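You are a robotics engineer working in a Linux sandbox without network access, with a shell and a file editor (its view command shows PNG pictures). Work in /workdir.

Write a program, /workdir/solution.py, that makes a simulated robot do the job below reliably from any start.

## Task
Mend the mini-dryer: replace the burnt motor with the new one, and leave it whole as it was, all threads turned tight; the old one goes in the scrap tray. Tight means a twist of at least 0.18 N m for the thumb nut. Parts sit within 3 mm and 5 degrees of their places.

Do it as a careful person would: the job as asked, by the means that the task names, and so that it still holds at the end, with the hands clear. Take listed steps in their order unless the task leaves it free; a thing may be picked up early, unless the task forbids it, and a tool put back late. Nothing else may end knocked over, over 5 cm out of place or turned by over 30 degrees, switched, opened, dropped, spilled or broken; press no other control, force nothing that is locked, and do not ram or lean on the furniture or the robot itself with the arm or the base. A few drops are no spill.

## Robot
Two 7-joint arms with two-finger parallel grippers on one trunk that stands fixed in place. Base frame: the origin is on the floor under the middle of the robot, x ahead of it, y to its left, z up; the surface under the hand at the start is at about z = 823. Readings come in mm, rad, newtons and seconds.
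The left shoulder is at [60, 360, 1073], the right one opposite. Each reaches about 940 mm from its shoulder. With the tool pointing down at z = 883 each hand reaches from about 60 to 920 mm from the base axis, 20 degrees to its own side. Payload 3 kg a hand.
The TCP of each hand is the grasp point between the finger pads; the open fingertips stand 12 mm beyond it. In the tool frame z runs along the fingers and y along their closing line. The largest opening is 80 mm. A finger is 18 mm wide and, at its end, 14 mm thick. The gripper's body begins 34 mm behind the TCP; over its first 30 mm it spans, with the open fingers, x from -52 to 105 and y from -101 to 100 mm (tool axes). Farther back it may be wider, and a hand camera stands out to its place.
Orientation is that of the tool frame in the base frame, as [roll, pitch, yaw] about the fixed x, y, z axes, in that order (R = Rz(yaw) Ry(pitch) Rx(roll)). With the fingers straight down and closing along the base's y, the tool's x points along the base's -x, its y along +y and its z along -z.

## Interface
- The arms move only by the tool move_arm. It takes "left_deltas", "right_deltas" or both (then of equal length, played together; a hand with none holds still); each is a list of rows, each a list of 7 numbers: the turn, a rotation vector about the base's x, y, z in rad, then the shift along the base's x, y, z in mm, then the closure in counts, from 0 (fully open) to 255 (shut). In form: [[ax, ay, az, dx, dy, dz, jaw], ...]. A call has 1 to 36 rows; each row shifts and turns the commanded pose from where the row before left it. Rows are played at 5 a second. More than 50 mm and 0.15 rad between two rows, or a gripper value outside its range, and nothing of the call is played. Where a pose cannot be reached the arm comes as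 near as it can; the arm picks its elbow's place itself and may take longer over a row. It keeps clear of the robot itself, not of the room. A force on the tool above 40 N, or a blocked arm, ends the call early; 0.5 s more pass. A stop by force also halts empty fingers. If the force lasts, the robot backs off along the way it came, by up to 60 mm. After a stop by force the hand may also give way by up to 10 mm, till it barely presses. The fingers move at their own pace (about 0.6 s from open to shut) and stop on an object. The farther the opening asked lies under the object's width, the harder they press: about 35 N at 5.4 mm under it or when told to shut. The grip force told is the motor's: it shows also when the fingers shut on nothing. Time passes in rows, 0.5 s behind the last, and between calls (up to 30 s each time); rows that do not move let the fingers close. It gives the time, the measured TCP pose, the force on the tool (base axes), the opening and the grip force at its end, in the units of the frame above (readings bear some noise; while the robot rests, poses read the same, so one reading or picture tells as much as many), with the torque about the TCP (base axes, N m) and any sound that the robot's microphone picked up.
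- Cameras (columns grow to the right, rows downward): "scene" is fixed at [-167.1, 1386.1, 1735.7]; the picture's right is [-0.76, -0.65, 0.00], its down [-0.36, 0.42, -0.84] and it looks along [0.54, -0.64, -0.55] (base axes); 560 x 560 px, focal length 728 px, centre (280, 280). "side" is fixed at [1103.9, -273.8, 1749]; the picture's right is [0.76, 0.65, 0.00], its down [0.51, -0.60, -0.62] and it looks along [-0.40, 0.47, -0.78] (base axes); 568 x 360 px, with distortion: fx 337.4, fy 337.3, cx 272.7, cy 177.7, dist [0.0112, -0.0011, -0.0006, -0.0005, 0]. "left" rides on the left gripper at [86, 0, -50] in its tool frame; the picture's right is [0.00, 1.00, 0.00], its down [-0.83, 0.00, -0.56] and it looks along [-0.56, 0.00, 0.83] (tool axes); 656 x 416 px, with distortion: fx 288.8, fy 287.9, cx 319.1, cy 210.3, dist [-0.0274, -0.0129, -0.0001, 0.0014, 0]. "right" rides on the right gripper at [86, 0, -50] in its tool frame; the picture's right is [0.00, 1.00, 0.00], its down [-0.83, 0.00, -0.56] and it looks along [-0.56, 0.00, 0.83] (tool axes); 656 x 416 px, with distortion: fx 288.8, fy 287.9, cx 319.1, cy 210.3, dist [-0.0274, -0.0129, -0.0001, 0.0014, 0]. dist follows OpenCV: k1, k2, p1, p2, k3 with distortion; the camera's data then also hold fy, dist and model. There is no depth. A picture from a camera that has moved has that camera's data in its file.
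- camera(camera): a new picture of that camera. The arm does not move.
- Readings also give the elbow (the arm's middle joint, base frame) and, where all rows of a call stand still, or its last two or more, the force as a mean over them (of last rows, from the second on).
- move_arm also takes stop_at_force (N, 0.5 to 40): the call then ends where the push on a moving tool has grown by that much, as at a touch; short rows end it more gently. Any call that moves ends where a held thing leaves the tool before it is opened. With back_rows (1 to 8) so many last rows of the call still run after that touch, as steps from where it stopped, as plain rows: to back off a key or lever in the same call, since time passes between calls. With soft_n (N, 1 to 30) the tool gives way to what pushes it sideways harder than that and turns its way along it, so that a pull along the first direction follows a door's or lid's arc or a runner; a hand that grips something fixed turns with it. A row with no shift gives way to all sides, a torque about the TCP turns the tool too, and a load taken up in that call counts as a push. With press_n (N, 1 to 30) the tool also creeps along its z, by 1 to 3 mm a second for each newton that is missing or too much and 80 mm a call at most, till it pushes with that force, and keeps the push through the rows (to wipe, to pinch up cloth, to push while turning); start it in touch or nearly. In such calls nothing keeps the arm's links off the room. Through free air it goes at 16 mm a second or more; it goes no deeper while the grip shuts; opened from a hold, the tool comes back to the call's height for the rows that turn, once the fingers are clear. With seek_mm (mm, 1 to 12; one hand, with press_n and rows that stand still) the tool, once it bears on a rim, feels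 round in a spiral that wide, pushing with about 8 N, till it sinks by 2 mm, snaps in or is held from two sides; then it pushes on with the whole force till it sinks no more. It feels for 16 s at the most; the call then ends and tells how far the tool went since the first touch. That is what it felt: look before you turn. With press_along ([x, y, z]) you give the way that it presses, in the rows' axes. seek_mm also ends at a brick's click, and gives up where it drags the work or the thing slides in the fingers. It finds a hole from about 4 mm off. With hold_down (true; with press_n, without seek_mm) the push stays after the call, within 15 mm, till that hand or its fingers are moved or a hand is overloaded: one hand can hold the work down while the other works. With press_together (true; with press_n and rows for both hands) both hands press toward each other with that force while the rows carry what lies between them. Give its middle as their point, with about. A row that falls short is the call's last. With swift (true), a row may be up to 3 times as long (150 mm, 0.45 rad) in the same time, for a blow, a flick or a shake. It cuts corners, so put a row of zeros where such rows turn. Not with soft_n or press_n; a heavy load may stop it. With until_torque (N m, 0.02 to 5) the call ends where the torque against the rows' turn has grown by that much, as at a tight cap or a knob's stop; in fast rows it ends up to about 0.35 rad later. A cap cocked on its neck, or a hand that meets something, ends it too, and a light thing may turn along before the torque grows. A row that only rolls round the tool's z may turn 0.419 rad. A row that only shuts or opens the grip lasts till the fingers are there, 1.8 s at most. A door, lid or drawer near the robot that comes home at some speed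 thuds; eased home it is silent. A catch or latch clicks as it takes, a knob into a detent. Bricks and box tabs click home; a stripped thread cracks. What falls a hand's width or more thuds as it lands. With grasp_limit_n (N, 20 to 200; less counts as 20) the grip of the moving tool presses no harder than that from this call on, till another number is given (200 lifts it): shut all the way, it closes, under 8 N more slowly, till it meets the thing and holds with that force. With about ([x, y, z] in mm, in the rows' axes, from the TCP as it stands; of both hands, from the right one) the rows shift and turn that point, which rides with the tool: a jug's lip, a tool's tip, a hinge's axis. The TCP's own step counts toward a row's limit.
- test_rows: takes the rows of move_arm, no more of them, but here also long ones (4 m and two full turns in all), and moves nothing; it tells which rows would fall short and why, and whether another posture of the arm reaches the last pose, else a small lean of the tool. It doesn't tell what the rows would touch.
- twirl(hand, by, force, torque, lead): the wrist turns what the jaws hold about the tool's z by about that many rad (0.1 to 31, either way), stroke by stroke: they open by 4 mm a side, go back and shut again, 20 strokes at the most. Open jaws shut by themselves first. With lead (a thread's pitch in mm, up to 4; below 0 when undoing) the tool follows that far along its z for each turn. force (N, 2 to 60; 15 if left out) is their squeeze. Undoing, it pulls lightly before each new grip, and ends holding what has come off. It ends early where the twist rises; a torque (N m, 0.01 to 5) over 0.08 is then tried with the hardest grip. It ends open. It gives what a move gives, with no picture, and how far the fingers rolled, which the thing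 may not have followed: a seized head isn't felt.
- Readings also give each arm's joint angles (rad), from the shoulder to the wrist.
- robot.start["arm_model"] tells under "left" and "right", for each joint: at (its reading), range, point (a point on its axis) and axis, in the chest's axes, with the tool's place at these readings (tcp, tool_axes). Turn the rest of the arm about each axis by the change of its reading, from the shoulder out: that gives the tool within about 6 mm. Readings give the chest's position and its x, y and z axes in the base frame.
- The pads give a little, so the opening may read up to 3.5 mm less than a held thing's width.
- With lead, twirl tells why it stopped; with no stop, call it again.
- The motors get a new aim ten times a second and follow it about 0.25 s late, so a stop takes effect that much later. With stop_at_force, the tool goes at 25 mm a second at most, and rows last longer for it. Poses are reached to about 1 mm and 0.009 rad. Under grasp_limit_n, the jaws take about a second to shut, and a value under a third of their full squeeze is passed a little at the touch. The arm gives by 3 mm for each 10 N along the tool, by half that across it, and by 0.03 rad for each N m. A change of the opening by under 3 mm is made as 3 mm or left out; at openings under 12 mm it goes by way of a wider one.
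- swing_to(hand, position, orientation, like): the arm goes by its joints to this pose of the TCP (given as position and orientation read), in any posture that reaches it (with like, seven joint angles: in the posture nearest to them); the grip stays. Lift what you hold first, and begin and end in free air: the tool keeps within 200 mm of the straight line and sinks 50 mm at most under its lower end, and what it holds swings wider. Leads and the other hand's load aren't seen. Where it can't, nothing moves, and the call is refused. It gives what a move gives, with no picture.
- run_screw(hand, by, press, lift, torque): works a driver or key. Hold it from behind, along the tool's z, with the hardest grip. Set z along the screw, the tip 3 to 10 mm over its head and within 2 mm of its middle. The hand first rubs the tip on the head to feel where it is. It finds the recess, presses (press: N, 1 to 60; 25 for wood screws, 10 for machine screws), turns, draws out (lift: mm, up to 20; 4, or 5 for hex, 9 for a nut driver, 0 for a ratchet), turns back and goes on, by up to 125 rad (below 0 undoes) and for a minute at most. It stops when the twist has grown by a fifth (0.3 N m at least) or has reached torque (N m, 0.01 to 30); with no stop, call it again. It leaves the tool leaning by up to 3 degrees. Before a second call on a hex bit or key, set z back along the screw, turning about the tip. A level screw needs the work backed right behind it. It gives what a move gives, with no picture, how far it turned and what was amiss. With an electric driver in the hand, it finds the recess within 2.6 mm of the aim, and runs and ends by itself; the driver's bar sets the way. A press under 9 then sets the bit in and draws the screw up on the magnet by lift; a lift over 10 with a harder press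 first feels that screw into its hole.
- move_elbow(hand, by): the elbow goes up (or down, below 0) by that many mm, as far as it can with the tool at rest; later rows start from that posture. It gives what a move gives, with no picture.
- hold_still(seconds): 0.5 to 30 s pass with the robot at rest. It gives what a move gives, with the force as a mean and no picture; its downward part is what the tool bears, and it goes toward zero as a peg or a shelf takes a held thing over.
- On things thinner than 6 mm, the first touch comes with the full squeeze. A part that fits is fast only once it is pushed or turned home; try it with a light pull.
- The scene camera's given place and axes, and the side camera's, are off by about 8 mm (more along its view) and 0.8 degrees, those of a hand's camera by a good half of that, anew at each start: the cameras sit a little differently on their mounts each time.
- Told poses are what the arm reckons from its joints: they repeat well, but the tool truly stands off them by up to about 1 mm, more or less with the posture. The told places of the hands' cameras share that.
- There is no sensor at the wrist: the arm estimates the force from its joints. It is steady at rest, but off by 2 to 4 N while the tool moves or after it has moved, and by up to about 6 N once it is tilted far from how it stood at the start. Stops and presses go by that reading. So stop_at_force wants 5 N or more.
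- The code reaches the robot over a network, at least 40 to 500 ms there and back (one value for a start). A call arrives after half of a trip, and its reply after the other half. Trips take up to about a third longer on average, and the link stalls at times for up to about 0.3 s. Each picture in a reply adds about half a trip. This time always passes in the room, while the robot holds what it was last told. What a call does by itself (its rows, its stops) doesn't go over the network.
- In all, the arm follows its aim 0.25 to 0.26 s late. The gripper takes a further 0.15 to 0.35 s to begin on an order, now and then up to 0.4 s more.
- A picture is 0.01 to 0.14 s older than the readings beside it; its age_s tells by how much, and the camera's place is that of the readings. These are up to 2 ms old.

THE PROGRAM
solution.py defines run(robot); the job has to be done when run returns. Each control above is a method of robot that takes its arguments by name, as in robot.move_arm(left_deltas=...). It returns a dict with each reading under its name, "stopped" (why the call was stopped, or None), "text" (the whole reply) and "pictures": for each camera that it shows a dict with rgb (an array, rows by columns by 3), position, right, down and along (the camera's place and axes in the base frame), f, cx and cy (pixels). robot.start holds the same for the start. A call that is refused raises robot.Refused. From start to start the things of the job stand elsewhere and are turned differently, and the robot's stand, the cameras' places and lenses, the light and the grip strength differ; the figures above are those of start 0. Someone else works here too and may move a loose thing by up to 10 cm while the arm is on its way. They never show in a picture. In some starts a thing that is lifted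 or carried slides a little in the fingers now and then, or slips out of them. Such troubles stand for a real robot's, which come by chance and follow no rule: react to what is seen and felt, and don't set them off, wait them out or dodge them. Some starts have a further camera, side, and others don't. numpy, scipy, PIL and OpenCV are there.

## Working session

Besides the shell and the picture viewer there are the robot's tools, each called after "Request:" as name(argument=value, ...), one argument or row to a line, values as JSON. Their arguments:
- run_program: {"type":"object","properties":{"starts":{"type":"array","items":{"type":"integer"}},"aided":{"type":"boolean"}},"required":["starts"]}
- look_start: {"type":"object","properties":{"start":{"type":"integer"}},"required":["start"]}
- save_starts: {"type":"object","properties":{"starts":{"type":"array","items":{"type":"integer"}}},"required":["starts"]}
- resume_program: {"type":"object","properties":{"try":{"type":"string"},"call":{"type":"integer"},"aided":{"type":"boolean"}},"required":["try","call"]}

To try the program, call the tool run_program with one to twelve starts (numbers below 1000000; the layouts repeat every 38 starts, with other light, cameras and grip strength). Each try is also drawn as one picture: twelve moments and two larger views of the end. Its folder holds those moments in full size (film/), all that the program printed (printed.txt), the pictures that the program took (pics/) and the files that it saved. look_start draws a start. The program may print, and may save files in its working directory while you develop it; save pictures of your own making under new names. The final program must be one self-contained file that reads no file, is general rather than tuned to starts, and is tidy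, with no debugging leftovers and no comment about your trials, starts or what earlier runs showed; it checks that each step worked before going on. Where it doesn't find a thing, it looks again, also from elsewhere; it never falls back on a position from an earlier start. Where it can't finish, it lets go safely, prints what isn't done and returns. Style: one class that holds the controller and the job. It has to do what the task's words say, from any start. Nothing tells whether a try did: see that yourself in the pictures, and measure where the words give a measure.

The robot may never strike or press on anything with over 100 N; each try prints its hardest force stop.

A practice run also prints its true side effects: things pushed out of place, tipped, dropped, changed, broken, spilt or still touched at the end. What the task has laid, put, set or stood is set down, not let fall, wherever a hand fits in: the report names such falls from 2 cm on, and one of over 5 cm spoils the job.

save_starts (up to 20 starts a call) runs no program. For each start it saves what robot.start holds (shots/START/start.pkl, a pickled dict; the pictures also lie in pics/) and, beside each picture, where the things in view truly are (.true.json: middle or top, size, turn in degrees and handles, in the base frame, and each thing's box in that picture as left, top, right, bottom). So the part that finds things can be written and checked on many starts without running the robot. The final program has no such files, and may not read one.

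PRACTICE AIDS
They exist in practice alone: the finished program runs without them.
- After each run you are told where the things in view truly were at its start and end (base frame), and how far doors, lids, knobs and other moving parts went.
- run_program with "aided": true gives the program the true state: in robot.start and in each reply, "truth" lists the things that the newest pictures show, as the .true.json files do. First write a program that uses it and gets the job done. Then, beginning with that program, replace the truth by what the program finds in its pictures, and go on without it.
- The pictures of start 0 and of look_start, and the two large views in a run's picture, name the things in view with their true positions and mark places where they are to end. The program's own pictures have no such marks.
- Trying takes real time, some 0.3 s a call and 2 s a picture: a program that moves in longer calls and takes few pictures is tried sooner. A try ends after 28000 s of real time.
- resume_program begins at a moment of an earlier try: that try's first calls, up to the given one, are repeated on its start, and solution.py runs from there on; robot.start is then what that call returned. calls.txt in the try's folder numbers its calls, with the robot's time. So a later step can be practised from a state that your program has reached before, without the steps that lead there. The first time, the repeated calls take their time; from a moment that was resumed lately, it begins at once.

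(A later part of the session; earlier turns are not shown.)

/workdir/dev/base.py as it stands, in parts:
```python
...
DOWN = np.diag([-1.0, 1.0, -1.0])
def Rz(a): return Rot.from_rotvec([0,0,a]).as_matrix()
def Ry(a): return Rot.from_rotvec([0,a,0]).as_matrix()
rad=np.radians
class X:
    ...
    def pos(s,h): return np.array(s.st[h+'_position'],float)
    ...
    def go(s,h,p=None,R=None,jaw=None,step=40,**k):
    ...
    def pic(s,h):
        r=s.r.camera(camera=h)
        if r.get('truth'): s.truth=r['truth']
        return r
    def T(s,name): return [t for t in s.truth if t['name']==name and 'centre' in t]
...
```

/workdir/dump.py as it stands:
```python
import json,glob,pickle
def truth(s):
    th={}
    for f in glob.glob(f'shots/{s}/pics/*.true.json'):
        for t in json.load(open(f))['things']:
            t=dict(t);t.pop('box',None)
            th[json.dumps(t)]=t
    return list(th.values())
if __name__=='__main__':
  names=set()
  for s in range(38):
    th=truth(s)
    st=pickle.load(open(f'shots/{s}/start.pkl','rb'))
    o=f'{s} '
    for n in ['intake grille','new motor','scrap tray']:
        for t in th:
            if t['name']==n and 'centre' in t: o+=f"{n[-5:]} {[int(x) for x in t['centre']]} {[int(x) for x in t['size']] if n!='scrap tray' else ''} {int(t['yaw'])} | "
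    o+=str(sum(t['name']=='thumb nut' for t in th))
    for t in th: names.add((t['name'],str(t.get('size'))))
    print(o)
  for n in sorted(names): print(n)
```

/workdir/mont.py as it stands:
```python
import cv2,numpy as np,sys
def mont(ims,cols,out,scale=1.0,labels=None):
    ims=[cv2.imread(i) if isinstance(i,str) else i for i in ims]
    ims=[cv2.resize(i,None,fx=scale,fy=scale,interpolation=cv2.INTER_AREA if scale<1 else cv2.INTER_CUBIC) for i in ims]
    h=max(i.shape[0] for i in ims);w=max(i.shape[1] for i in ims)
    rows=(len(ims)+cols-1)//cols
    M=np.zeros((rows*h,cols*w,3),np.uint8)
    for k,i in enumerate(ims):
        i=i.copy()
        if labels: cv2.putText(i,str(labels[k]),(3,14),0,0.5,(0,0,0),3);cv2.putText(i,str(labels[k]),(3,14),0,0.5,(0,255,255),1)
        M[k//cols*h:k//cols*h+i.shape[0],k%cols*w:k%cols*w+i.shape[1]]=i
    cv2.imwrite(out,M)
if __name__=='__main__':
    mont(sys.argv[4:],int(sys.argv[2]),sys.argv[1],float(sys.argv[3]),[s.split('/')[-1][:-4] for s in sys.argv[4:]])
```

Request:
resume_program(
  try="007_start0",
  call=105,
  aided=true,
)

```text
start 0: the program ran to its end; ended at 911 s after 116 calls; force stops 0; side effects: none; picture: runs/008_start0/film.png
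truly, at the start (base frame, mm): dryer housing middle [685.0, 132.0, 888.0], turned -47.0 degrees; new motor middle [703.0, 469.0, 867.0], turned -123.0 degrees; intake grille middle [709.0, 110.0, 946.0], turned -47.0 degrees; thumb nut middle [658.0, 164.0, 949.0], turned -47.0 degrees; thumb nut middle [759.0, 56.0, 949.0], turned -47.0 degrees; scrap tray top [709.0, -148.0, 827.0], turned -91.0 degrees; scrap tray middle [709.0, -148.0, 838.0], turned -91.0 degrees; magenta tub middle [755.0, -313.0, 900.0], turned -88.0 degrees; dog toothbrush middle [633.0, -423.0, 905.0], turned -101.0 degrees; clear jar middle [642.0, -427.0, 909.0], turned -98.0 degrees; spare part board middle [703.0, 469.0, 829.0], turned -123.0 degrees
truly, at the end (base frame, mm): dryer housing middle [684.0, 133.0, 888.0], turned -47.0 degrees; new motor middle [703.0, 470.0, 867.0], turned -124.0 degrees; air filter middle [709.0, 109.0, 880.0], turned -47.0 degrees; intake grille middle [707.0, 111.0, 946.0], turned -47.0 degrees; thumb nut middle [658.0, 165.0, 949.0], turned -133.0 degrees; thumb nut middle [790.0, 331.0, 832.0], turned -59.0 degrees; burnt motor middle [681.0, -119.0, 863.0], turned -54.0 degrees; scrap tray top [709.0, -148.0, 827.0], turned -91.0 degrees; chip reader button middle [911.0, 96.0, 853.0], slid to -0.0 (shut 0.0, open 4.0); bow dish middle [905.0, 274.0, 841.0], turned -88.0 degrees; chip reader middle [914.0, 15.0, 836.0], turned -88.0 degrees; dog toothbrush middle [633.0, -423.0, 905.0], turned -101.0 degrees; spare part board middle [703.0, 469.0, 829.0], turned -123.0 degrees; ribbon drawer middle [793.0, 1.0, 688.0], slid to 0.0 (shut 0.0, open 328.0); scrap tray middle [709.0, -148.0, 838.0], turned -91.0 degrees; clear jar middle [642.0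, -427.0, 909.0], turned -98.0 degrees
truly, parts that move: chip reader button slides from 0 (shut) to 4 (open) mm: -0 at the start, -0 to -0 on the way, -0 at the end; ribbon drawer slides from 0 (shut) to 328 (open) mm: 0 at the start, 0 to 0 on the way, 0 at the end; nail grinder switch turns from 0 (shut) to 50 (open) degrees: -0 at the start, -0 to -0 on the way, -0 at the end; slicker release button slides from 0 (shut) to 4 (open) mm: -0 at the start, -0 to -0 on the way, -0 at the end; comb drawer slides from 0 (shut) to 328 (open) mm: 0 at the start, 0 to 0 on the way, 0 at the end
0.46, -0.04, 0.27] gap 26.4 34.6
    >> stopped in row 8 (left hand): F
off 4 go t 733.4 p [657.9, 168.0, 967.5] o [-3.141, -0.002, -3.142] F [-1.4, -0.8, 0.7] M [-0.15, -0.1, 0.13] gap 26.4 35.2
    >> stopped in row 8 (left hand): F
off 3 go t 738.2 p [657.8, 167.2, 967.6] o [-3.141, -0.002, -3.142] F [-0.4, -0.6, 1.3] M [-0.24, -0.16, 0.17] gap 26.4 34.7
    >> stopped in row 8 (left hand): F
off 2 go t 743.0 p [657.9, 166.1, 967.4] o [-3.142, -0.002, 3.141] F [-1.3, -0.1, 0.2] M [-0.14, -0.05, 0.16] gap 26.4 34.9
    >> stopped in row 7 (left hand): F
off 1 go t 748.1 p [657.3, 164.5, 965.8] o [3.141, -0.002, -3.142] F [-0.1, -0.5, -0.2] M [-0.12, -0.05, 0.18] gap 26.4 35.1
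    >> stopped in row 9 (left hand): F
off 0 go t 753.9 p [657.4, 164.1, 960.5] o [-3.141, -0.001, 3.141] F [-1.0, -1.3, 0.1] M [-0.1, -0.07, 0.07] gap 26.4 34.9
    >> stopped in row 11 (left hand): F
   T [('ousing', [685, 133, 888], -47, 0), (' motor', [703, 470, 867], -124, 0), ('filter', [709, 109, 880], -47, 6), ('grille', [708, 111, 946], -48, 0), ('mb nut', [658, 165, 955], -116, 0), ('mb nut', [790, 331, 832], -59, 0), (' motor', [681, -119, 863], -54, 0)]
twirl t 821.5 p [657.7, 164.2, 957.7] o [3.142, 0.0, -1.055] F [-1.0, -0.6, -0.4] M [-0.09, -0.1, 0.19] gap 41.7 0.0
    >> fingers rolled: 19.897 | strokes: 7
   T [('ousing', [685, 133, 888], -47, 0), (' motor', [703, 470, 867], -124, 0), ('filter', [709, 109, 880], -47, 6), ('grille', [708, 111, 946], -48, 0), ('mb nut', [658, 165, 952], -176, 0), ('mb nut', [790, 331, 832], -59, 0), (' motor', [681, -119, 863], -54, 0)]
twirl t 884.9 p [657.7, 164.5, 954.6] o [3.133, -0.012, -1.061] F [-0.1, -0.4, 0.6] M [-0.1, 0.04, 0.11] gap 41.7 0.1
    >> fingers rolled: 15.708 | strokes: 6
   T [('ousing', [685, 133, 888], -47, 0), (' motor', [703, 470, 867], -124, 0), ('filter', [709, 109, 880], -47, 6), ('grille', [707, 111, 946], -48, 0), ('mb nut', [658, 165, 950], 5, 0), ('mb nut', [790, 331, 832], -59, 0), (' motor', [681, -119, 863], -54, 0)]
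twirl t 910.9 p [658.2, 164.4, 953.9] o [3.14, 0.005, 0.509] F [-0.4, -0.3, 0.3] M [-0.38, 0.03, 0.18] gap 41.4 0.1
    >> fingers rolled: 2.356 | strokes: 3 | stopped: the twist at the wrist rose to the torque asked for
   T [('ousing', [684, 133, 888], -47, 0), (' motor', [703, 470, 867], -124, 0), ('filter', [709, 109, 880], -47, 6), ('grille', [707, 111, 946], -47, 0), ('mb nut', [658, 165, 949], -133, 0), ('mb nut', [790, 331, 832], -59, 0), (' motor', [681, -119, 863], -54, 0)]
```

```bash
cd /workdir; grep -v "stopped in row.*: F" runs/008_start0/printed.txt | cut -c1-190 | head -34
```

```text
grip t 567.3 p [701.9, 468.6, 896.0] o [3.137, 0.002, -3.142] F [-2.3, -0.2, 0.8] M [-0.11, 0.0, 0.13] gap 25.5 35.1
go t 568.6 p [702.5, 468.2, 951.8] o [3.137, 0.004, -3.142] F [-1.1, -1.3, 0.1] M [-0.08, 0.01, 0.15] gap 0.0 21.9
    >> stopped in row 4 (left hand): the held thing left the tool; the commanded pose is now the measured one
off 7 go t 579.3 p [708.4, 116.8, 917.6] o [-3.14, 0.005, -3.141] F [-1.0, 0.0, 0.6] M [-0.18, 0.04, 0.29] gap 0.0 22.0
off 4 go t 588.5 p [708.2, 114.3, 918.2] o [-3.138, 0.0, -3.141] F [-0.4, -0.3, 0.7] M [-0.12, 0.17, 0.24] gap 0.0 22.6
off 3 go t 597.6 p [707.9, 113.2, 918.0] o [3.136, 0.0, -3.141] F [-0.7, -0.2, 0.4] M [-0.14, -0.17, 0.17] gap 0.0 22.0
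off 2 go t 606.7 p [707.8, 111.6, 917.7] o [-3.14, -0.003, -3.142] F [-2.0, 0.3, 0.6] M [-0.03, -0.16, 0.27] gap 0.0 22.0
off 0 go t 615.7 p [708.3, 110.3, 917.5] o [3.141, -0.004, 3.142] F [-0.7, -0.5, -1.9] M [-0.14, -0.14, 0.08] gap 0.0 21.7
grip t 617.6 p [708.3, 110.3, 917.5] o [3.141, -0.004, 3.142] F [-0.8, -0.6, -1.8] M [-0.13, -0.14, 0.07] gap 44.4 0.1
   T [('ousing', [684, 133, 888], -47, 0), (' motor', [703, 470, 867], -124, 0), ('filter', [811, 220, 834], -47, 0), ('grille', [641, 320, 841], -47, 0), ('mb nut', [740, 291, 832], -117, 0
grip t 626.5 p [810.5, 220.4, 841.9] o [3.137, -0.002, 3.14] F [-1.0, 0.4, 0.0] M [-0.35, 0.06, 0.14] gap 57.6 17.6
off 7 go t 636.4 p [707.7, 116.5, 923.6] o [3.138, -0.004, -3.14] F [0.2, -2.7, 0.2] M [-0.29, 0.04, 0.22] gap 57.6 17.5
off 4 go t 644.7 p [708.0, 114.2, 920.1] o [3.14, -0.002, -3.14] F [-1.2, 0.4, -0.1] M [-0.29, -0.13, 0.19] gap 57.6 17.5
off 3 go t 653.1 p [708.3, 112.6, 920.6] o [-3.14, 0.009, -3.136] F [0.1, -0.1, -0.5] M [-0.21, -0.01, 0.33] gap 57.6 17.6
off 2 go t 661.6 p [707.7, 112.0, 920.7] o [3.136, 0.005, 3.138] F [-0.5, -0.7, -0.4] M [-0.14, 0.09, 0.28] gap 57.6 17.9
off 0 go t 670.1 p [708.6, 109.1, 920.6] o [3.14, 0.002, 3.141] F [-1.1, 1.0, 0.4] M [-0.36, -0.1, 0.34] gap 57.6 17.4
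grip t 671.6 p [708.6, 109.6, 921.2] o [3.141, 0.002, 3.141] F [-0.9, 1.0, 1.2] M [-0.36, -0.05, 0.25] gap 68.4 0.0
   T [('ousing', [684, 133, 888], -47, 0), (' motor', [703, 470, 867], -124, 0), ('filter', [709, 109, 880], -47, 6), ('grille', [641, 320, 841], -47, 0), ('mb nut', [740, 291, 832], -117, 0
grip t 679.9 p [642.2, 319.6, 848.8] o [-3.138, -0.007, -3.141] F [-0.8, 0.6, -1.2] M [-0.3, 0.02, 0.11] gap 30.0 35.1
off 7 go t 687.6 p [708.8, 117.3, 971.6] o [-3.138, -0.005, 3.14] F [-0.7, -0.3, 0.7] M [-0.21, -0.11, 0.28] gap 30.0 35.0
off 4 go t 693.2 p [707.5, 113.7, 971.7] o [3.14, 0.002, -3.142] F [-1.0, -0.8, -0.3] M [-0.24, 0.0, 0.12] gap 30.0 34.8
off 3 go t 698.7 p [707.9, 112.7, 971.6] o [-3.137, -0.004, 3.141] F [-0.9, -0.1, 0.4] M [-0.15, 0.01, 0.23] gap 30.0 35.3
off 2 go t 704.6 p [708.6, 111.4, 971.1] o [-3.138, -0.005, 3.141] F [-0.7, -1.3, 0.4] M [-0.09, 0.0, 0.12] gap 30.0 35.7
off 0 go t 712.0 p [708.6, 110.1, 953.8] o [-3.14, 0.004, -3.141] F [0.2, -0.2, -0.6] M [-0.31, 0.25, 0.25] gap 30.0 34.9
grip t 713.6 p [708.6, 110.0, 953.8] o [-3.14, 0.004, -3.141] F [-0.6, 0.0, -0.7] M [-0.29, 0.18, 0.26] gap 45.0 0.1
   T [('ousing', [684, 133, 888], -47, 0), (' motor', [703, 470, 867], -124, 0), ('filter', [709, 109, 880], -47, 6), ('grille', [707, 110, 946], -47, 0), ('mb nut', [740, 291, 832], -117, 0
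grip t 721.3 p [739.3, 291.1, 837.5] o [-3.14, 0.002, 3.141] F [-0.8, -0.1, 1.1] M [-0.22, 0.06, 0.24] gap 26.4 35.1
off 6 go t 728.6 p [657.9, 169.9, 967.6] o [-3.141, -0.007, -3.142] F [-1.3, 0.4, 0.7] M [-0.46, -0.04, 0.27] gap 26.4 34.6
off 4 go t 733.4 p [657.9, 168.0, 967.5] o [-3.141, -0.002, -3.142] F [-1.4, -0.8, 0.7] M [-0.15, -0.1, 0.13] gap 26.4 35.2
off 3 go t 738.2 p [657.8, 167.2, 967.6] o [-3.141, -0.002, -3.142] F [-0.4, -0.6, 1.3] M [-0.24, -0.16, 0.17] gap 26.4 34.7
off 2 go t 743.0 p [657.9, 166.1, 967.4] o [-3.142, -0.002, 3.141] F [-1.3, -0.1, 0.2] M [-0.14, -0.05, 0.16] gap 26.4 34.9
off 1 go t 748.1 p [657.3, 164.5, 965.8] o [3.141, -0.002, -3.142] F [-0.1, -0.5, -0.2] M [-0.12, -0.05, 0.18] gap 26.4 35.1
off 0 go t 753.9 p [657.4, 164.1, 960.5] o [-3.141, -0.001, 3.141] F [-1.0, -1.3, 0.1] M [-0.1, -0.07, 0.07] gap 26.4 34.9
   T [('ousing', [685, 133, 888], -47, 0), (' motor', [703, 470, 867], -124, 0), ('filter', [709, 109, 880], -47, 6), ('grille', [708, 111, 946], -48, 0), ('mb nut', [658, 165, 955], -116, 0
```

```bash
cd /workdir
cat > dev/vw.py <<'E'
import json,numpy as np,cv2
from scipy.spatial.transform import Rotation as Rot
def load(p):
    d=json.load(open(p.replace('.png','.json'))); d['rgb']=cv2.imread(p)[:,:,::-1].copy(); return d
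class V:
    def __init__(s,pic,m=np.zeros(6)):
        s.rgb=pic['rgb']; s.R0=np.array([pic['right'],pic['down'],pic['along']]).T; s.p0=np.array(pic['position'])
        s.K=np.array([[pic['f'],0,pic['cx']],[0,pic.get('fy',pic['f']),pic['cy']],[0,0,1]]); s.d=np.array(pic.get('dist',[0]*5),float); s.set(m)
    def set(s,m):
        s.R=s.R0@Rot.from_rotvec(m[:3]).as_matrix(); s.p=s.p0+s.R0@m[3:6]
    def proj(s,P):
        c=(np.asarray(P,float)-s.p)@s.R; x,y=c[...,0]/c[...,2],c[...,1]/c[...,2]; r=x*x+y*y; k1,k2,p1,p2,k3=s.d
        g=1+r*(k1+r*(k2+r*k3))
        return np.stack([(x*g+2*p1*x*y+p2*(r+2*x*x))*s.K[0,0]+s.K[0,2],(y*g+p1*(r+2*y*y)+2*p2*x*y)*s.K[1,1]+s.K[1,2]],-1)
    def back(s,uv,z):
        n=cv2.undistortPoints(np.array(uv,float).reshape(-1,1,2),s.K,s.d).reshape(-1,2); d=np.c_[n,np.ones(len(n))]@s.R.T
        return s.p+d*((z-s.p[2])/d[:,2])[:,None]
    def top(s,c,z,half,res):
        a=np.arange(-half,half+1e-6,res); X,Y=np.meshgrid(c[0]+a,c[1]+a,indexing='ij')
        uv=s.proj(np.stack([X,Y,np.full_like(X,z)],-1)).astype(np.float32)
        return cv2.remap(s.rgb,uv[...,0],uv[...,1],cv2.INTER_CUBIC)
E
cat > /tmp/t.py <<'E'
import sys; sys.path.insert(0,'dev'); sys.path.insert(0,'.')
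from vw import *
from dump import truth
import pickle
v=V(load('runs/003_start0/pics/013_left.png'))
cv2.imwrite('/tmp/a.png',v.top([709,110],938,100,0.25)[:,:,::-1])
for s in (0,1,2,3): 
    d=json.load(open(f'shots/{s}/pics/000_left.json')); print({k:d[k] for k in ('f','fy','cx','cy','dist')})
o=[]
for s in range(38):
    th=truth(s); n=[t['centre'] for t in th if t['name']=='thumb nut']; g=[t['centre'] for t in th if t['name']=='intake grille'][0]; m=[t['centre'] for t in th if t['name']=='new motor'][0]
    tr=[t.get('centre',t.get('top')) for t in th if t['name']=='scrap tray'][0]
    L=lambda p:int(np.hypot(p[0]-60,p[1]-360)); R=lambda p:int(np.hypot(p[0]-60,p[1]+360))
    o.append(f"{s}: nutL {max(map(L,n))} gR {R(g)} trL {L(tr)} trR {R(tr)} mL {L(m)}")
for i in range(0,38,2): print(' | '.join(o[i:i+2]))
E
python3 /tmp/t.py
```

```text
{'f': 288.8, 'fy': 287.9, 'cx': 319.1, 'cy': 210.3, 'dist': [-0.0274, -0.0129, -0.0001, 0.0014, 0]}
{'f': 288.8, 'fy': 287.9, 'cx': 319.1, 'cy': 210.3, 'dist': [-0.0274, -0.0129, -0.0001, 0.0014, 0]}
{'f': 288.8, 'fy': 287.9, 'cx': 319.1, 'cy': 210.3, 'dist': [-0.0274, -0.0129, -0.0001, 0.0014, 0]}
{'f': 288.8, 'fy': 287.9, 'cx': 319.1, 'cy': 210.3, 'dist': [-0.0274, -0.0129, -0.0001, 0.0014, 0]}
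0: nutL 762 gR 801 trL 824 trR 682 mL 652 | 1: nutL 745 gR 862 trL 859 trR 734 mL 694
2: nutL 739 gR 762 trL 899 trR 653 mL 708 | 3: nutL 667 gR 836 trL 809 trR 672 mL 663
4: nutL 767 gR 926 trL 909 trR 859 mL 660 | 5: nutL 740 gR 895 trL 762 trR 728 mL 632
6: nutL 727 gR 756 trL 869 trR 616 mL 644 | 7: nutL 771 gR 764 trL 812 trR 664 mL 589
8: nutL 783 gR 813 trL 994 trR 857 mL 701 | 9: nutL 778 gR 817 trL 884 trR 681 mL 670
10: nutL 872 gR 742 trL 913 trR 628 mL 708 | 11: nutL 675 gR 864 trL 773 trR 659 mL 707
12: nutL 837 gR 898 trL 900 trR 787 mL 777 | 13: nutL 656 gR 917 trL 784 trR 716 mL 619
14: nutL 707 gR 748 trL 827 trR 618 mL 635 | 15: nutL 763 gR 907 trL 860 trR 688 mL 632
16: nutL 695 gR 728 trL 854 trR 641 mL 554 | 17: nutL 735 gR 875 trL 847 trR 686 mL 621
18: nutL 724 gR 765 trL 847 trR 654 mL 680 | 19: nutL 693 gR 908 trL 798 trR 731 mL 689
20: nutL 758 gR 795 trL 866 trR 721 mL 673 | 21: nutL 698 gR 813 trL 840 trR 750 mL 679
22: nutL 813 gR 804 trL 932 trR 681 mL 715 | 23: nutL 821 gR 849 trL 857 trR 754 mL 619
24: nutL 769 gR 793 trL 900 trR 699 mL 660 | 25: nutL 684 gR 781 trL 793 trR 673 mL 576
26: nutL 725 gR 768 trL 881 trR 711 mL 627 | 27: nutL 751 gR 738 trL 896 trR 723 mL 663
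28: nutL 644 gR 847 trL 789 trR 628 mL 632 | 29: nutL 680 gR 767 trL 763 trR 641 mL 588
30: nutL 753 gR 920 trL 941 trR 843 mL 730 | 31: nutL 827 gR 860 trL 931 trR 765 mL 743
32: nutL 694 gR 813 trL 806 trR 696 mL 636 | 33: nutL 753 gR 853 trL 749 trR 686 mL 600
34: nutL 740 gR 941 trL 848 trR 760 mL 702 | 35: nutL 761 gR 788 trL 840 trR 692 mL 672
36: nutL 685 gR 870 trL 841 trR 677 mL 734 | 37: nutL 758 gR 912 trL 880 trR 738 mL 642
```

View /tmp/a.png

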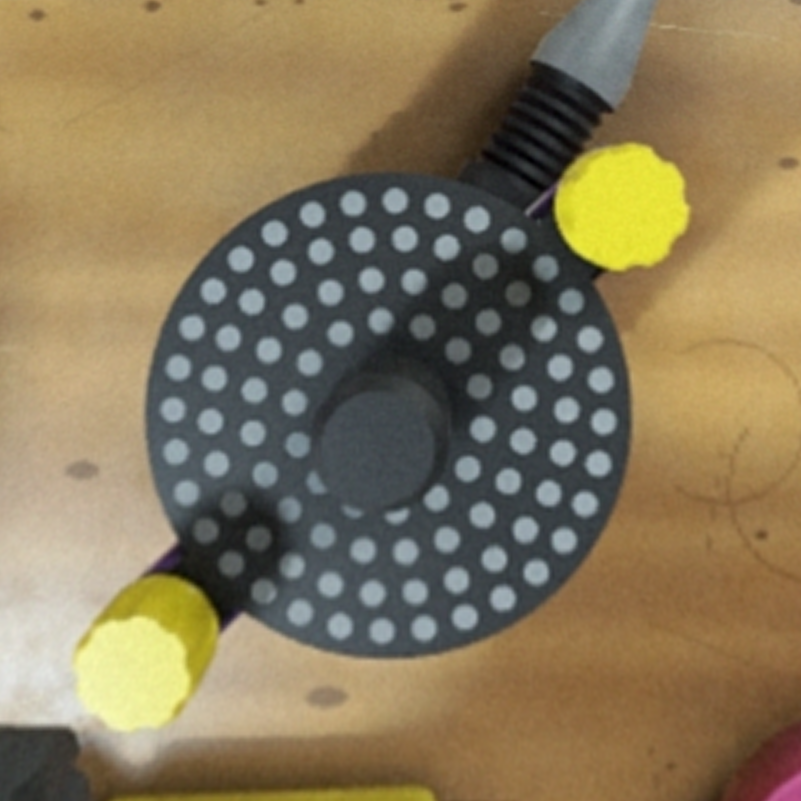

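```bash
cd /workdir; cat > dev/e2.py <<'E'
def run(robot):
    x=X(robot); L='left'; x.show0=x.show; x.show=lambda *a:0
    g=np.array(x.T('intake grille')[0]['centre']); log=[]
    def shot(tag):
        r=x.pic(L); log.append(dict(tag=tag,pos=x.st['left_position'],ori=x.st['left_orientation'],q=x.st['left_joint angles'],truth=x.truth,short='out of reach' in x.st['text']))
    x.go('right',[450,-420,1200])
    for p in ([620,430,1180],[640,130,1180]):
        x.go(L,p,Ry(rad(15))@DOWN); shot('survey')
    d=g[:2]-[60,360]; az=np.arctan2(d[1],d[0]); u=np.array([np.cos(az),np.sin(az),0]); w=np.array([-u[1],u[0],0])
    c=g+[0,0,75]-u*max(0,np.linalg.norm(d)-765)
    x.go(L,c+w*80-u*20+[0,0,20],Rz(az)@DOWN); shot('side')
    x.go(L,c-w*80-u*20+[0,0,20],Rz(az)@DOWN); shot('side')
    for a in (90,0,-90,-180):
        x.go(L,c,Rz(az+rad(a))@DOWN); shot('yaw')
    for t in (25,-20):
        R=Rz(az-rad(90))@Ry(rad(t))@DOWN
        x.go(L,c-[0,0,80]-R[:,2]*90,R); shot('tilt')
    x.go(L,c,Rz(az)@DOWN,jaw=255)
    o=[]
    for i in range(4):
        o.append(np.round(x.pos(L)-c,1).tolist()); x.go(L,c,Rz(az)@DOWN)
    shot('shut')
    if np.linalg.norm(d)<770:
        x.go(L,g+[0,0,40]); x.go(L,g+[0,0,25],step=1,stop_at_force=5); shot('touch')
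    json.dump(dict(log=log,o=o),open('log.json','w'))
E
cat dev/base.py dev/e2.py > solution.py
```

```text
(no output)
```

Request:
run_program(
  starts=[0,2,4,8,10,12,13,15],
  aided=true,
)

```text
start 0: the program ran to its end; ended at 40 s after 30 calls; force stops 0; side effects: dryer lid is still touched; picture: runs/009_start0/film.png
truly, at the start (base frame, mm): dryer housing middle [685.0, 132.0, 888.0], turned -47.0 degrees; new motor middle [703.0, 469.0, 867.0], turned -123.0 degrees; intake grille middle [709.0, 110.0, 946.0], turned -47.0 degrees; thumb nut middle [658.0, 164.0, 949.0], turned -47.0 degrees; thumb nut middle [759.0, 56.0, 949.0], turned -47.0 degrees; scrap tray top [709.0, -148.0, 827.0], turned -91.0 degrees; scrap tray middle [709.0, -148.0, 838.0], turned -91.0 degrees; magenta tub middle [755.0, -313.0, 900.0], turned -88.0 degrees; dog toothbrush middle [633.0, -423.0, 905.0], turned -101.0 degrees; clear jar middle [642.0, -427.0, 909.0], turned -98.0 degrees; spare part board middle [703.0, 469.0, 829.0], turned -123.0 degrees
truly, at the end (base frame, mm): dryer housing middle [685.0, 132.0, 888.0], turned -47.0 degrees; new motor middle [703.0, 469.0, 867.0], turned -123.0 degrees; intake grille middle [709.0, 110.0, 946.0], turned -47.0 degrees; thumb nut middle [658.0, 164.0, 949.0], turned -47.0 degrees; thumb nut middle [759.0, 56.0, 949.0], turned -47.0 degrees; scrap tray top [709.0, -148.0, 827.0], turned -91.0 degrees; chip reader button middle [911.0, 96.0, 853.0], slid to -0.0 (shut 0.0, open 4.0); chip reader middle [914.0, 15.0, 836.0], turned -88.0 degrees; bow dish middle [905.0, 274.0, 841.0], turned -88.0 degrees; scrap tray middle [709.0, -148.0, 838.0], turned -91.0 degrees; ribbon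 drawer middle [793.0, 1.0, 688.0], slid to 0.0 (shut 0.0, open 328.0); dog toothbrush middle [633.0, -423.0, 905.0], turned -101.0 degrees; clear jar middle [642.0, -427.0, 909.0], turned -98.0 degrees; spare part board middle [703.0, 469.0, 829.0], turned -123.0 degrees; red spatula middle [653.0, -535.0, 876.0], turned -98.0 degrees; pink tub middle [650.0, -535.0, 875.0], turned -98.0 degrees
truly, parts that move: slicker release button slides from 0 (shut) to 4 (open) mm: -0 at the start, -0 to -0 on the way, -0 at the end; chip reader button slides from 0 (shut) to 4 (open) mm: -0 at the start, -0 to -0 on the way, -0 at the end; nail grinder switch turns from 0 (shut) to 50 (open) degrees: -0 at the start, -0 to -0 on the way, -0 at the end; ribbon drawer slides from 0 (shut) to 328 (open) mm: 0 at the start, 0 to 0 on the way, 0 at the end

start 2: the program ran to its end; ended at 42 s after 30 calls; force stops 0; side effects: none; picture: runs/009_start2/film.png
truly, at the start (base frame, mm): dryer housing middle [720.0, 83.0, 888.0], turned -143.0 degrees; new motor middle [768.0, 375.0, 867.0], turned -94.0 degrees; intake grille middle [695.0, 62.0, 947.0], turned -143.0 degrees; thumb nut middle [754.0, 106.0, 950.0], turned -143.0 degrees; thumb nut middle [636.0, 17.0, 950.0], turned -143.0 degrees; scrap tray top [707.0, -265.0, 827.0], turned -88.0 degrees; scrap tray middle [707.0, -265.0, 838.0], turned -88.0 degrees; magenta tub middle [738.0, -469.0, 901.0], turned -92.0 degrees; dog toothbrush middle [608.0, -570.0, 905.0], turned -106.0 degrees; spare part board middle [768.0, 375.0, 829.0], turned -94.0 degrees; clear jar middle [618.0, -574.0, 909.0], turned -102.0 degrees
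truly, at the end (base frame, mm): dryer housing middle [720.0, 83.0, 888.0], turned -143.0 degrees; new motor middle [768.0, 375.0, 867.0], turned -94.0 degrees; intake grille middle [695.0, 62.0, 947.0], turned -143.0 degrees; thumb nut middle [754.0, 106.0, 950.0], turned -143.0 degrees; thumb nut middle [636.0, 17.0, 950.0], turned -143.0 degrees; scrap tray top [707.0, -265.0, 827.0], turned -88.0 degrees; bow dish middle [932.0, 105.0, 841.0], turned -92.0 degrees; chip reader button middle [925.0, -73.0, 853.0], slid to -0.0 (shut 0.0, open 4.0); chip reader middle [921.0, -154.0, 836.0], turned -92.0 degrees; dog toothbrush middle [608.0, -570.0, 905.0], turned -106.0 degrees; spare part board middle [768.0, 375.0, 829.0], turned -94.0 degrees; scrap tray middle [707.0, -265.0, 838.0], turned -88.0 degrees; slicker release button middle [950.0, 290.0, 856.0], slid to -0.0 (shut 0.0, open 4.0); comb drawer middle [817.0, 264.0, 689.0], slid to 0.0 (shut 0.0, open 328.0); ribbon drawer middle [800.0, -159.0, 689.0], slid to 0.0 (shut 0.0, open 328.0); clear jar middle [618.0, -574.0, 909.0], turned -102.0 degrees
truly, parts that move: slicker release button slides from 0 (shut) to 4 (open) mm: -0 at the start, -0 to -0 on the way, -0 at the end; chip reader button slides from 0 (shut) to 4 (open) mm: -0 at the start, -0 to -0 on the way, -0 at the end; comb drawer slides from 0 (shut) to 328 (open) mm: 0 at the start, 0 to 0 on the way, 0 at the end; nail grinder switch turns from 0 (shut) to 50 (open) degrees: -0 at the start, -0 to -0 on the way, -0 at the end; ribbon drawer slides from 0 (shut) to 328 (open) mm: 0 at the start, 0 to 0 on the way, 0 at the end

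start 4: the program ran to its end; ended at 47 s after 30 calls; force stops 0; side effects: dryer lid is still touched; picture: runs/009_start4/film.png
truly, at the start (base frame, mm): dryer housing middle [792.0, 238.0, 893.0], turned -91.0 degrees; new motor middle [713.0, 462.0, 872.0], turned -103.0 degrees; intake grille middle [793.0, 206.0, 952.0], turned -91.0 degrees; thumb nut middle [794.0, 280.0, 955.0], turned -91.0 degrees; thumb nut middle [793.0, 132.0, 955.0], turned -91.0 degrees; scrap tray top [866.0, -61.0, 832.0], turned -101.0 degrees; spare part board middle [728.0, 485.0, 834.0], turned -92.0 degrees
truly, at the end (base frame, mm): dryer housing middle [792.0, 238.0, 893.0], turned -91.0 degrees; new motor middle [713.0, 462.0, 872.0], turned -103.0 degrees; intake grille middle [793.0, 206.0, 952.0], turned -91.0 degrees; thumb nut middle [794.0, 280.0, 955.0], turned -91.0 degrees; thumb nut middle [793.0, 132.0, 955.0], turned -91.0 degrees; scrap tray top [866.0, -61.0, 832.0], turned -101.0 degrees; bow dish middle [981.0, 292.0, 846.0], turned -84.0 degrees; chip reader button middle [999.0, 114.0, 859.0], slid to -0.0 (shut 0.0, open 4.0); chip reader middle [1007.0, 33.0, 841.0], turned -84.0 degrees; scrap tray middle [866.0, -61.0, 843.0], turned -101.0 degrees; spare part board middle [728.0, 485.0, 834.0], turned -92.0 degrees; slicker release button middle [973.0, 477.0, 861.0], slid to -0.0 (shut 0.0, open 4.0); ribbon drawer middle [887.0, 12.0, 694.0], slid to 0.0 (shut 0.0, open 328.0); slicker brush middle [967.0, 537.0, 844.0], turned -84.0 degrees; comb drawer middle [845.0, 433.0, 694.0], slid to 0.0 (shut 0.0, open 328.0); nail grinder switch middle [1116.0, 353.0, 870.0], turned to -0.0 degrees (shut 0.0, open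 50.0)
truly, parts that move: slicker release button slides from 0 (shut) to 4 (open) mm: -0 at the start, -0 to -0 on the way, -0 at the end; chip reader button slides from 0 (shut) to 4 (open) mm: -0 at the start, -0 to -0 on the way, -0 at the end; nail grinder switch turns from 0 (shut) to 50 (open) degrees: -0 at the start, -0 to -0 on the way, -0 at the end; comb drawer slides from 0 (shut) to 328 (open) mm: 0 at the start, 0 to 0 on the way, 0 at the end; ribbon drawer slides from 0 (shut) to 328 (open) mm: 0 at the start, 0 to 0 on the way, 0 at the end

start 8: the program ran to its end; ended at 37 s after 27 calls; force stops 0; side effects: none; picture: runs/009_start8/film.png
truly, at the start (base frame, mm): dryer housing middle [772.0, 80.0, 882.0], turned -107.0 degrees; new motor middle [758.0, 432.0, 861.0], turned -75.0 degrees; intake grille middle [764.0, 48.0, 941.0], turned -107.0 degrees; thumb nut middle [785.0, 119.0, 944.0], turned -107.0 degrees; thumb nut middle [743.0, -23.0, 944.0], turned -107.0 degrees; scrap tray top [898.0, -176.0, 821.0], turned -97.0 degrees; spare part board middle [758.0, 432.0, 823.0], turned -75.0 degrees; dog toothbrush middle [772.0, -487.0, 899.0], turned -99.0 degrees
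truly, at the end (base frame, mm): dryer housing middle [772.0, 80.0, 882.0], turned -107.0 degrees; new motor middle [758.0, 432.0, 861.0], turned -75.0 degrees; intake grille middle [764.0, 48.0, 941.0], turned -107.0 degrees; thumb nut middle [785.0, 119.0, 944.0], turned -107.0 degrees; thumb nut middle [743.0, -23.0, 944.0], turned -107.0 degrees; scrap tray top [898.0, -176.0, 821.0], turned -97.0 degrees; chip reader button middle [1027.0, 44.0, 848.0], slid to -0.0 (shut 0.0, open 4.0); scrap tray middle [898.0, -176.0, 832.0], turned -97.0 degrees; chip reader middle [1033.0, -37.0, 830.0], turned -86.0 degrees; bow dish middle [1014.0, 221.0, 835.0], turned -86.0 degrees; ribbon drawer middle [913.0, -56.0, 683.0], slid to 0.0 (shut 0.0, open 328.0); spare part board middle [758.0, 432.0, 823.0], turned -75.0 degrees; dog toothbrush middle [772.0, -487.0, 899.0], turned -99.0 degrees
truly, parts that move: chip reader button slides from 0 (shut) to 4 (open) mm: -0 at the start, -0 to -0 on the way, -0 at the end; slicker release button slides from 0 (shut) to 4 (open) mm: -0 at the start, -0 to -0 on the way, -0 at the end; ribbon drawer slides from 0 (shut) to 328 (open) mm: 0 at the start, 0 to 0 on the way, 0 at the end; comb drawer slides from 0 (shut) to 328 (open) mm: 0 at the start, 0 to 0 on the way, 0 at the end

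start 10: the program ran to its end; ended at 37 s after 27 calls; force stops 0; side effects: none; picture: runs/009_start10/film.png
truly, at the start (base frame, mm): dryer housing middle [716.0, -41.0, 877.0], turned -46.0 degrees; new motor middle [768.0, 374.0, 856.0], turned -174.0 degrees; intake grille middle [740.0, -63.0, 936.0], turned -46.0 degrees; thumb nut middle [688.0, -10.0, 939.0], turned -46.0 degrees; thumb nut middle [791.0, -116.0, 939.0], turned -46.0 degrees; scrap tray top [686.0, -305.0, 816.0], turned -69.0 degrees; dog toothbrush middle [596.0, -588.0, 894.0], turned -107.0 degrees; clear jar middle [605.0, -592.0, 898.0], turned -104.0 degrees; magenta tub middle [728.0, -489.0, 890.0], turned -94.0 degrees; scrap tray middle [686.0, -305.0, 827.0], turned -69.0 degrees
truly, at the end (base frame, mm): dryer housing middle [716.0, -41.0, 877.0], turned -46.0 degrees; new motor middle [768.0, 374.0, 856.0], turned -174.0 degrees; intake grille middle [740.0, -63.0, 936.0], turned -46.0 degrees; thumb nut middle [688.0, -10.0, 939.0], turned -46.0 degrees; thumb nut middle [791.0, -116.0, 939.0], turned -46.0 degrees; scrap tray top [686.0, -305.0, 816.0], turned -69.0 degrees; chip reader button middle [923.0, -97.0, 842.0], slid to -0.0 (shut 0.0, open 4.0); chip reader middle [918.0, -179.0, 825.0], turned -94.0 degrees; bow dish middle [934.0, 80.0, 830.0], turned -94.0 degrees; scrap tray middle [686.0, -305.0, 827.0], turned -69.0 degrees; dog toothbrush middle [596.0, -588.0, 894.0], turned -107.0 degrees; ribbon drawer middle [796.0, -181.0, 678.0], slid to 0.0 (shut 0.0, open 328.0); clear jar middle [605.0, -592.0, 898.0], turned -104.0 degrees; magenta tub middle [728.0, -489.0, 890.0], turned -94.0 degrees; slicker release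 button middle [956.0, 265.0, 845.0], slid to -0.0 (shut 0.0, open 4.0); nail grinder switch middle [1077.0, 119.0, 853.0], turned to -0.0 degrees (shut 0.0, open 50.0)
truly, parts that move: chip reader button slides from 0 (shut) to 4 (open) mm: -0 at the start, -0 to -0 on the way, -0 at the end; slicker release button slides from 0 (shut) to 4 (open) mm: -0 at the start, -0 to -0 on the way, -0 at the end; nail grinder switch turns from 0 (shut) to 50 (open) degrees: -0 at the start, -0 to -0 on the way, -0 at the end; ribbon drawer slides from 0 (shut) to 328 (open) mm: 0 at the start, 0 to 0 on the way, 0 at the end

start 12: the program ran to its end; ended at 35 s after 27 calls; force stops 0; side effects: none; picture: runs/009_start12/film.png
truly, at the start (base frame, mm): dryer housing middle [778.0, 169.0, 894.0], turned -45.0 degrees; new motor middle [824.0, 503.0, 873.0], turned 14.0 degrees; intake grille middle [802.0, 147.0, 953.0], turned -45.0 degrees; thumb nut middle [750.0, 199.0, 956.0], turned -45.0 degrees; thumb nut middle [854.0, 94.0, 956.0], turned -45.0 degrees; scrap tray top [814.0, -133.0, 833.0], turned -97.0 degrees; scrap tray middle [814.0, -133.0, 844.0], turned -97.0 degrees; dog toothbrush middle [750.0, -455.0, 911.0], turned -100.0 degrees; magenta tub middle [870.0, -343.0, 907.0], turned -87.0 degrees; clear jar middle [760.0, -459.0, 915.0], turned -97.0 degrees; spare part board middle [805.0, 509.0, 835.0], turned -86.0 degrees
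truly, at the end (base frame, mm): dryer housing middle [778.0, 169.0, 894.0], turned -45.0 degrees; new motor middle [824.0, 503.0, 873.0], turned 14.0 degrees; intake grille middle [802.0, 147.0, 953.0], turned -45.0 degrees; thumb nut middle [750.0, 199.0, 956.0], turned -45.0 degrees; thumb nut middle [854.0, 94.0, 956.0], turned -45.0 degrees; scrap tray top [814.0, -133.0, 833.0], turned -97.0 degrees; chip reader button middle [1020.0, 69.0, 860.0], slid to -0.0 (shut 0.0, open 4.0); bow dish middle [1011.0, 247.0, 847.0], turned -87.0 degrees; chip reader middle [1024.0, -13.0, 842.0], turned -87.0 degrees; scrap tray middle [814.0, -133.0, 844.0], turned -97.0 degrees; ribbon drawer middle [903.0, -28.0, 695.0], slid to 0.0 (shut 0.0, open 328.0); slicker release button middle [1012.0, 432.0, 862.0], slid to -0.0 (shut 0.0, open 4.0); dog toothbrush middle [750.0, -455.0, 911.0], turned -100.0 degrees; spare part board middle [805.0, 509.0, 835.0], turned -86.0 degrees; nail grinder switch middle [1149.0, 301.0, 870.0], turned to -0.0 degrees (shut 0.0, open 50.0); slicker brush middle [1009.0, 492.0, 845.0], turned -87.0 degrees
truly, parts that move: chip reader button slides from 0 (shut) to 4 (open) mm: -0 at the start, -0 to -0 on the way, -0 at the end; slicker release button slides from 0 (shut) to 4 (open) mm: -0 at the start, -0 to -0 on the way, -0 at the end; comb drawer slides from 0 (shut) to 328 (open) mm: 0 at the start, 0 to 0 on the way, 0 at the end; nail grinder switch turns from 0 (shut) to 50 (open) degrees: -0 at the start, -0 to -0 on the way, -0 at the end; ribbon drawer slides from 0 (shut) to 328 (open) mm: 0 at the start, 0 to 0 on the way, 0 at the end

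start 13: the program ran to its end; ended at 42 s after 30 calls; force stops 0; side effects: dryer lid is still touched; picture: runs/009_start13/film.png
truly, at the start (base frame, mm): dryer housing middle [706.0, 329.0, 882.0], turned -102.0 degrees; new motor middle [657.0, 527.0, 861.0], turned 13.0 degrees; intake grille middle [701.0, 296.0, 941.0], turned -102.0 degrees; thumb nut middle [716.0, 369.0, 944.0], turned -102.0 degrees; thumb nut middle [685.0, 224.0, 944.0], turned -102.0 degrees; scrap tray top [716.0, -71.0, 821.0], turned -82.0 degrees; scrap tray middle [716.0, -71.0, 832.0], turned -82.0 degrees; magenta tub middle [727.0, -295.0, 895.0], turned -90.0 degrees; dog toothbrush middle [601.0, -401.0, 899.0], turned -103.0 degrees; chip reader middle [898.0, 27.0, 830.0], turned -90.0 degrees; clear jar middle [611.0, -405.0, 903.0], turned -100.0 degrees; chip reader button middle [898.0, 108.0, 848.0], slid to -0.0 (shut 0.0, open 4.0); spare part board middle [641.0, 543.0, 823.0], turned -87.0 degrees
truly, at the end (base frame, mm): dryer housing middle [706.0, 329.0, 882.0], turned -102.0 degrees; new motor middle [657.0, 527.0, 861.0], turned 13.0 degrees; intake grille middle [701.0, 296.0, 941.0], turned -102.0 degrees; thumb nut middle [716.0, 369.0, 944.0], turned -102.0 degrees; thumb nut middle [685.0, 224.0, 944.0], turned -102.0 degrees; scrap tray top [716.0, -71.0, 821.0], turned -82.0 degrees; bow dish middle [898.0, 286.0, 835.0], turned -90.0 degrees; spare part board middle [641.0, 543.0, 823.0], turned -87.0 degrees; slicker release button middle [909.0, 471.0, 850.0], slid to -0.0 (shut 0.0, open 4.0); chip reader button middle [898.0, 108.0, 848.0], slid to -0.0 (shut 0.0, open 4.0); dog toothbrush middle [601.0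, -401.0, 899.0], turned -103.0 degrees; slicker brush middle [909.0, 532.0, 833.0], turned -90.0 degrees; comb drawer middle [777.0, 440.0, 683.0], slid to 0.0 (shut 0.0, open 328.0); clear jar middle [611.0, -405.0, 903.0], turned -100.0 degrees; nail grinder switch middle [1038.0, 334.0, 858.0], turned to -0.0 degrees (shut 0.0, open 50.0); chip reader middle [898.0, 27.0, 830.0], turned -90.0 degrees
truly, parts that move: chip reader button slides from 0 (shut) to 4 (open) mm: -0 at the start, -0 to -0 on the way, -0 at the end; slicker release button slides from 0 (shut) to 4 (open) mm: -0 at the start, -0 to -0 on the way, -0 at the end; comb drawer slides from 0 (shut) to 328 (open) mm: 0 at the start, 0 to 0 on the way, 0 at the end; nail grinder switch turns from 0 (shut) to 50 (open) degrees: -0 at the start, -0 to -0 on the way, -0 at the end

start 15: the program ran to its end; ended at 39 s after 30 calls; force stops 0; side effects: dryer lid is still touched; picture: runs/009_start15/film.png
truly, at the start (base frame, mm): dryer housing middle [780.0, 221.0, 879.0], turned -90.0 degrees; new motor middle [692.0, 393.0, 858.0], turned 102.0 degrees; intake grille middle [782.0, 189.0, 938.0], turned -90.0 degrees; thumb nut middle [782.0, 263.0, 941.0], turned -90.0 degrees; thumb nut middle [783.0, 115.0, 941.0], turned -90.0 degrees; scrap tray top [726.0, -185.0, 818.0], turned -76.0 degrees; scrap tray middle [726.0, -185.0, 829.0], turned -76.0 degrees
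truly, at the end (base frame, mm): dryer housing middle [780.0, 221.0, 879.0], turned -90.0 degrees; new motor middle [692.0, 393.0, 858.0], turned 102.0 degrees; intake grille middle [782.0, 189.0, 938.0], turned -90.0 degrees; thumb nut middle [782.0, 263.0, 941.0], turned -90.0 degrees; thumb nut middle [783.0, 115.0, 941.0], turned -90.0 degrees; scrap tray top [726.0, -185.0, 818.0], turned -76.0 degrees; bow dish middle [927.0, 177.0, 832.0], turned -90.0 degrees; slicker release button middle [939.0, 362.0, 847.0], slid to -0.0 (shut 0.0, open 4.0); chip reader button middle [926.0, -1.0, 845.0], slid to -0.0 (shut 0.0, open 4.0); slicker brush middle [939.0, 423.0, 830.0], turned -90.0 degrees; spare part board middle [684.0, 418.0, 820.0], turned -98.0 degrees; nail grinder switch middle [1068.0, 224.0, 856.0], turned to -0.0 degrees (shut 0.0, open 50.0); nail grinder middle [1067.0, 217.0, 832.0], turned -90.0 degrees; comb drawer middle [807.0, 332.0, 680.0], slid to 0.0 (shut 0.0, open 328.0); chip reader middle [925.0, -82.0, 827.0], turned -90.0 degrees; dog toothbrush middle [627.0, -509.0, 896.0], turned -104.0 degrees
truly, parts that move: slicker release button slides from 0 (shut) to 4 (open) mm: -0 at the start, -0 to -0 on the way, -0 at the end; nail grinder switch turns from 0 (shut) to 50 (open) degrees: -0 at the start, -0 to -0 on the way, -0 at the end; comb drawer slides from 0 (shut) to 328 (open) mm: 0 at the start, 0 to 0 on the way, 0 at the end; chip reader button slides from 0 (shut) to 4 (open) mm: -0 at the start, -0 to -0 on the way, -0 at the end
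```

```bash
cd /workdir; cat > /tmp/t.py <<'E'
import sys,glob; sys.path.insert(0,'dev'); sys.path.insert(0,'.')
from vw import *
from dump import truth
from mont import mont
ims=[];tops=[]
for s in (0,2,4,8,10,12,13,15):
    d=f'runs/009_start{s}'; lg=json.load(open(glob.glob(d+'/**/log.json',recursive=True)[0]))
    g=[t['centre'] for t in truth(s) if t['name']=='intake grille'][0]
    print(s,lg['o'],[int(l['short']) for l in lg['log']],lg['log'][-1]['pos'][2]-g[2])
    ps=sorted(glob.glob(d+'/pics/*left.png'))[1:]
    for p in ps[:11]: ims.append(V(load(p)).top(g,g[2]-8,90,1.25)[:,:,::-1])
    a=np.array([V(load(p)).top([740,250],g[2]-123,380,2) for p in ps[:2]])
    a[0][:,:190]=a[1][:,:190]
    tops.append(a[0][40:-40,:,::-1])
mont(ims,11,'/tmp/a.png'); mont(tops,4,'/tmp/b.png')
E
python3 /tmp/t.py
```

```text
0 [[0.8, -0.9, -0.9], [-0.3, 1.2, 0.1], [-0.4, -0.2, 0.3], [0.4, -0.2, -0.2]] [0, 0, 0, 0, 0, 0, 0, 0, 0, 0, 0, 0] 30.299999999999955
2 [[-0.5, 0.2, -0.7], [0.3, -0.4, -0.7], [-0.4, 0.2, 0.3], [0.0, -0.4, 0.8]] [0, 0, 0, 0, 0, 0, 0, 0, 0, 0, 0, 0] 30.399999999999977
4 [[-0.4, 0.0, -0.6], [-0.2, 0.1, 0.6], [-0.4, -0.1, -0.5], [0.8, -0.4, -0.1]] [0, 0, 0, 0, 0, 0, 0, 0, 0, 0, 0, 0] 31.600000000000023
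8 [[-0.6, 0.5, 0.5], [0.5, -0.3, -0.1], [0.4, -0.3, -0.2], [-0.2, 0.4, 0.0]] [0, 0, 0, 0, 0, 0, 0, 0, 0, 0, 0] 74.89999999999998
10 [[-0.9, -1.1, 0.1], [0.2, 0.1, 0.0], [0.2, 0.1, 0.3], [0.2, 0.1, 0.3]] [0, 0, 0, 0, 0, 0, 0, 0, 0, 0, 0] 74.70000000000005
12 [[-0.0, -0.6, -0.1], [-0.0, -0.9, 0.0], [0.3, 0.5, -0.5], [-0.6, -0.1, -0.4]] [0, 0, 0, 0, 0, 0, 0, 0, 0, 0, 0] 74.59999999999991
13 [[-0.2, 1.3, 0.2], [-0.1, -0.9, -0.1], [0.7, 0.2, -0.1], [-0.7, -0.1, -0.1]] [0, 0, 0, 0, 0, 0, 0, 0, 0, 0, 0, 0] 31.100000000000023
15 [[0.2, 0.0, -0.2], [0.0, 0.3, -0.5], [0.1, 0.3, 0.7], [0.0, 0.0, 0.0]] [0, 0, 0, 0, 0, 0, 0, 0, 0, 0, 0, 0] 30.399999999999977
```

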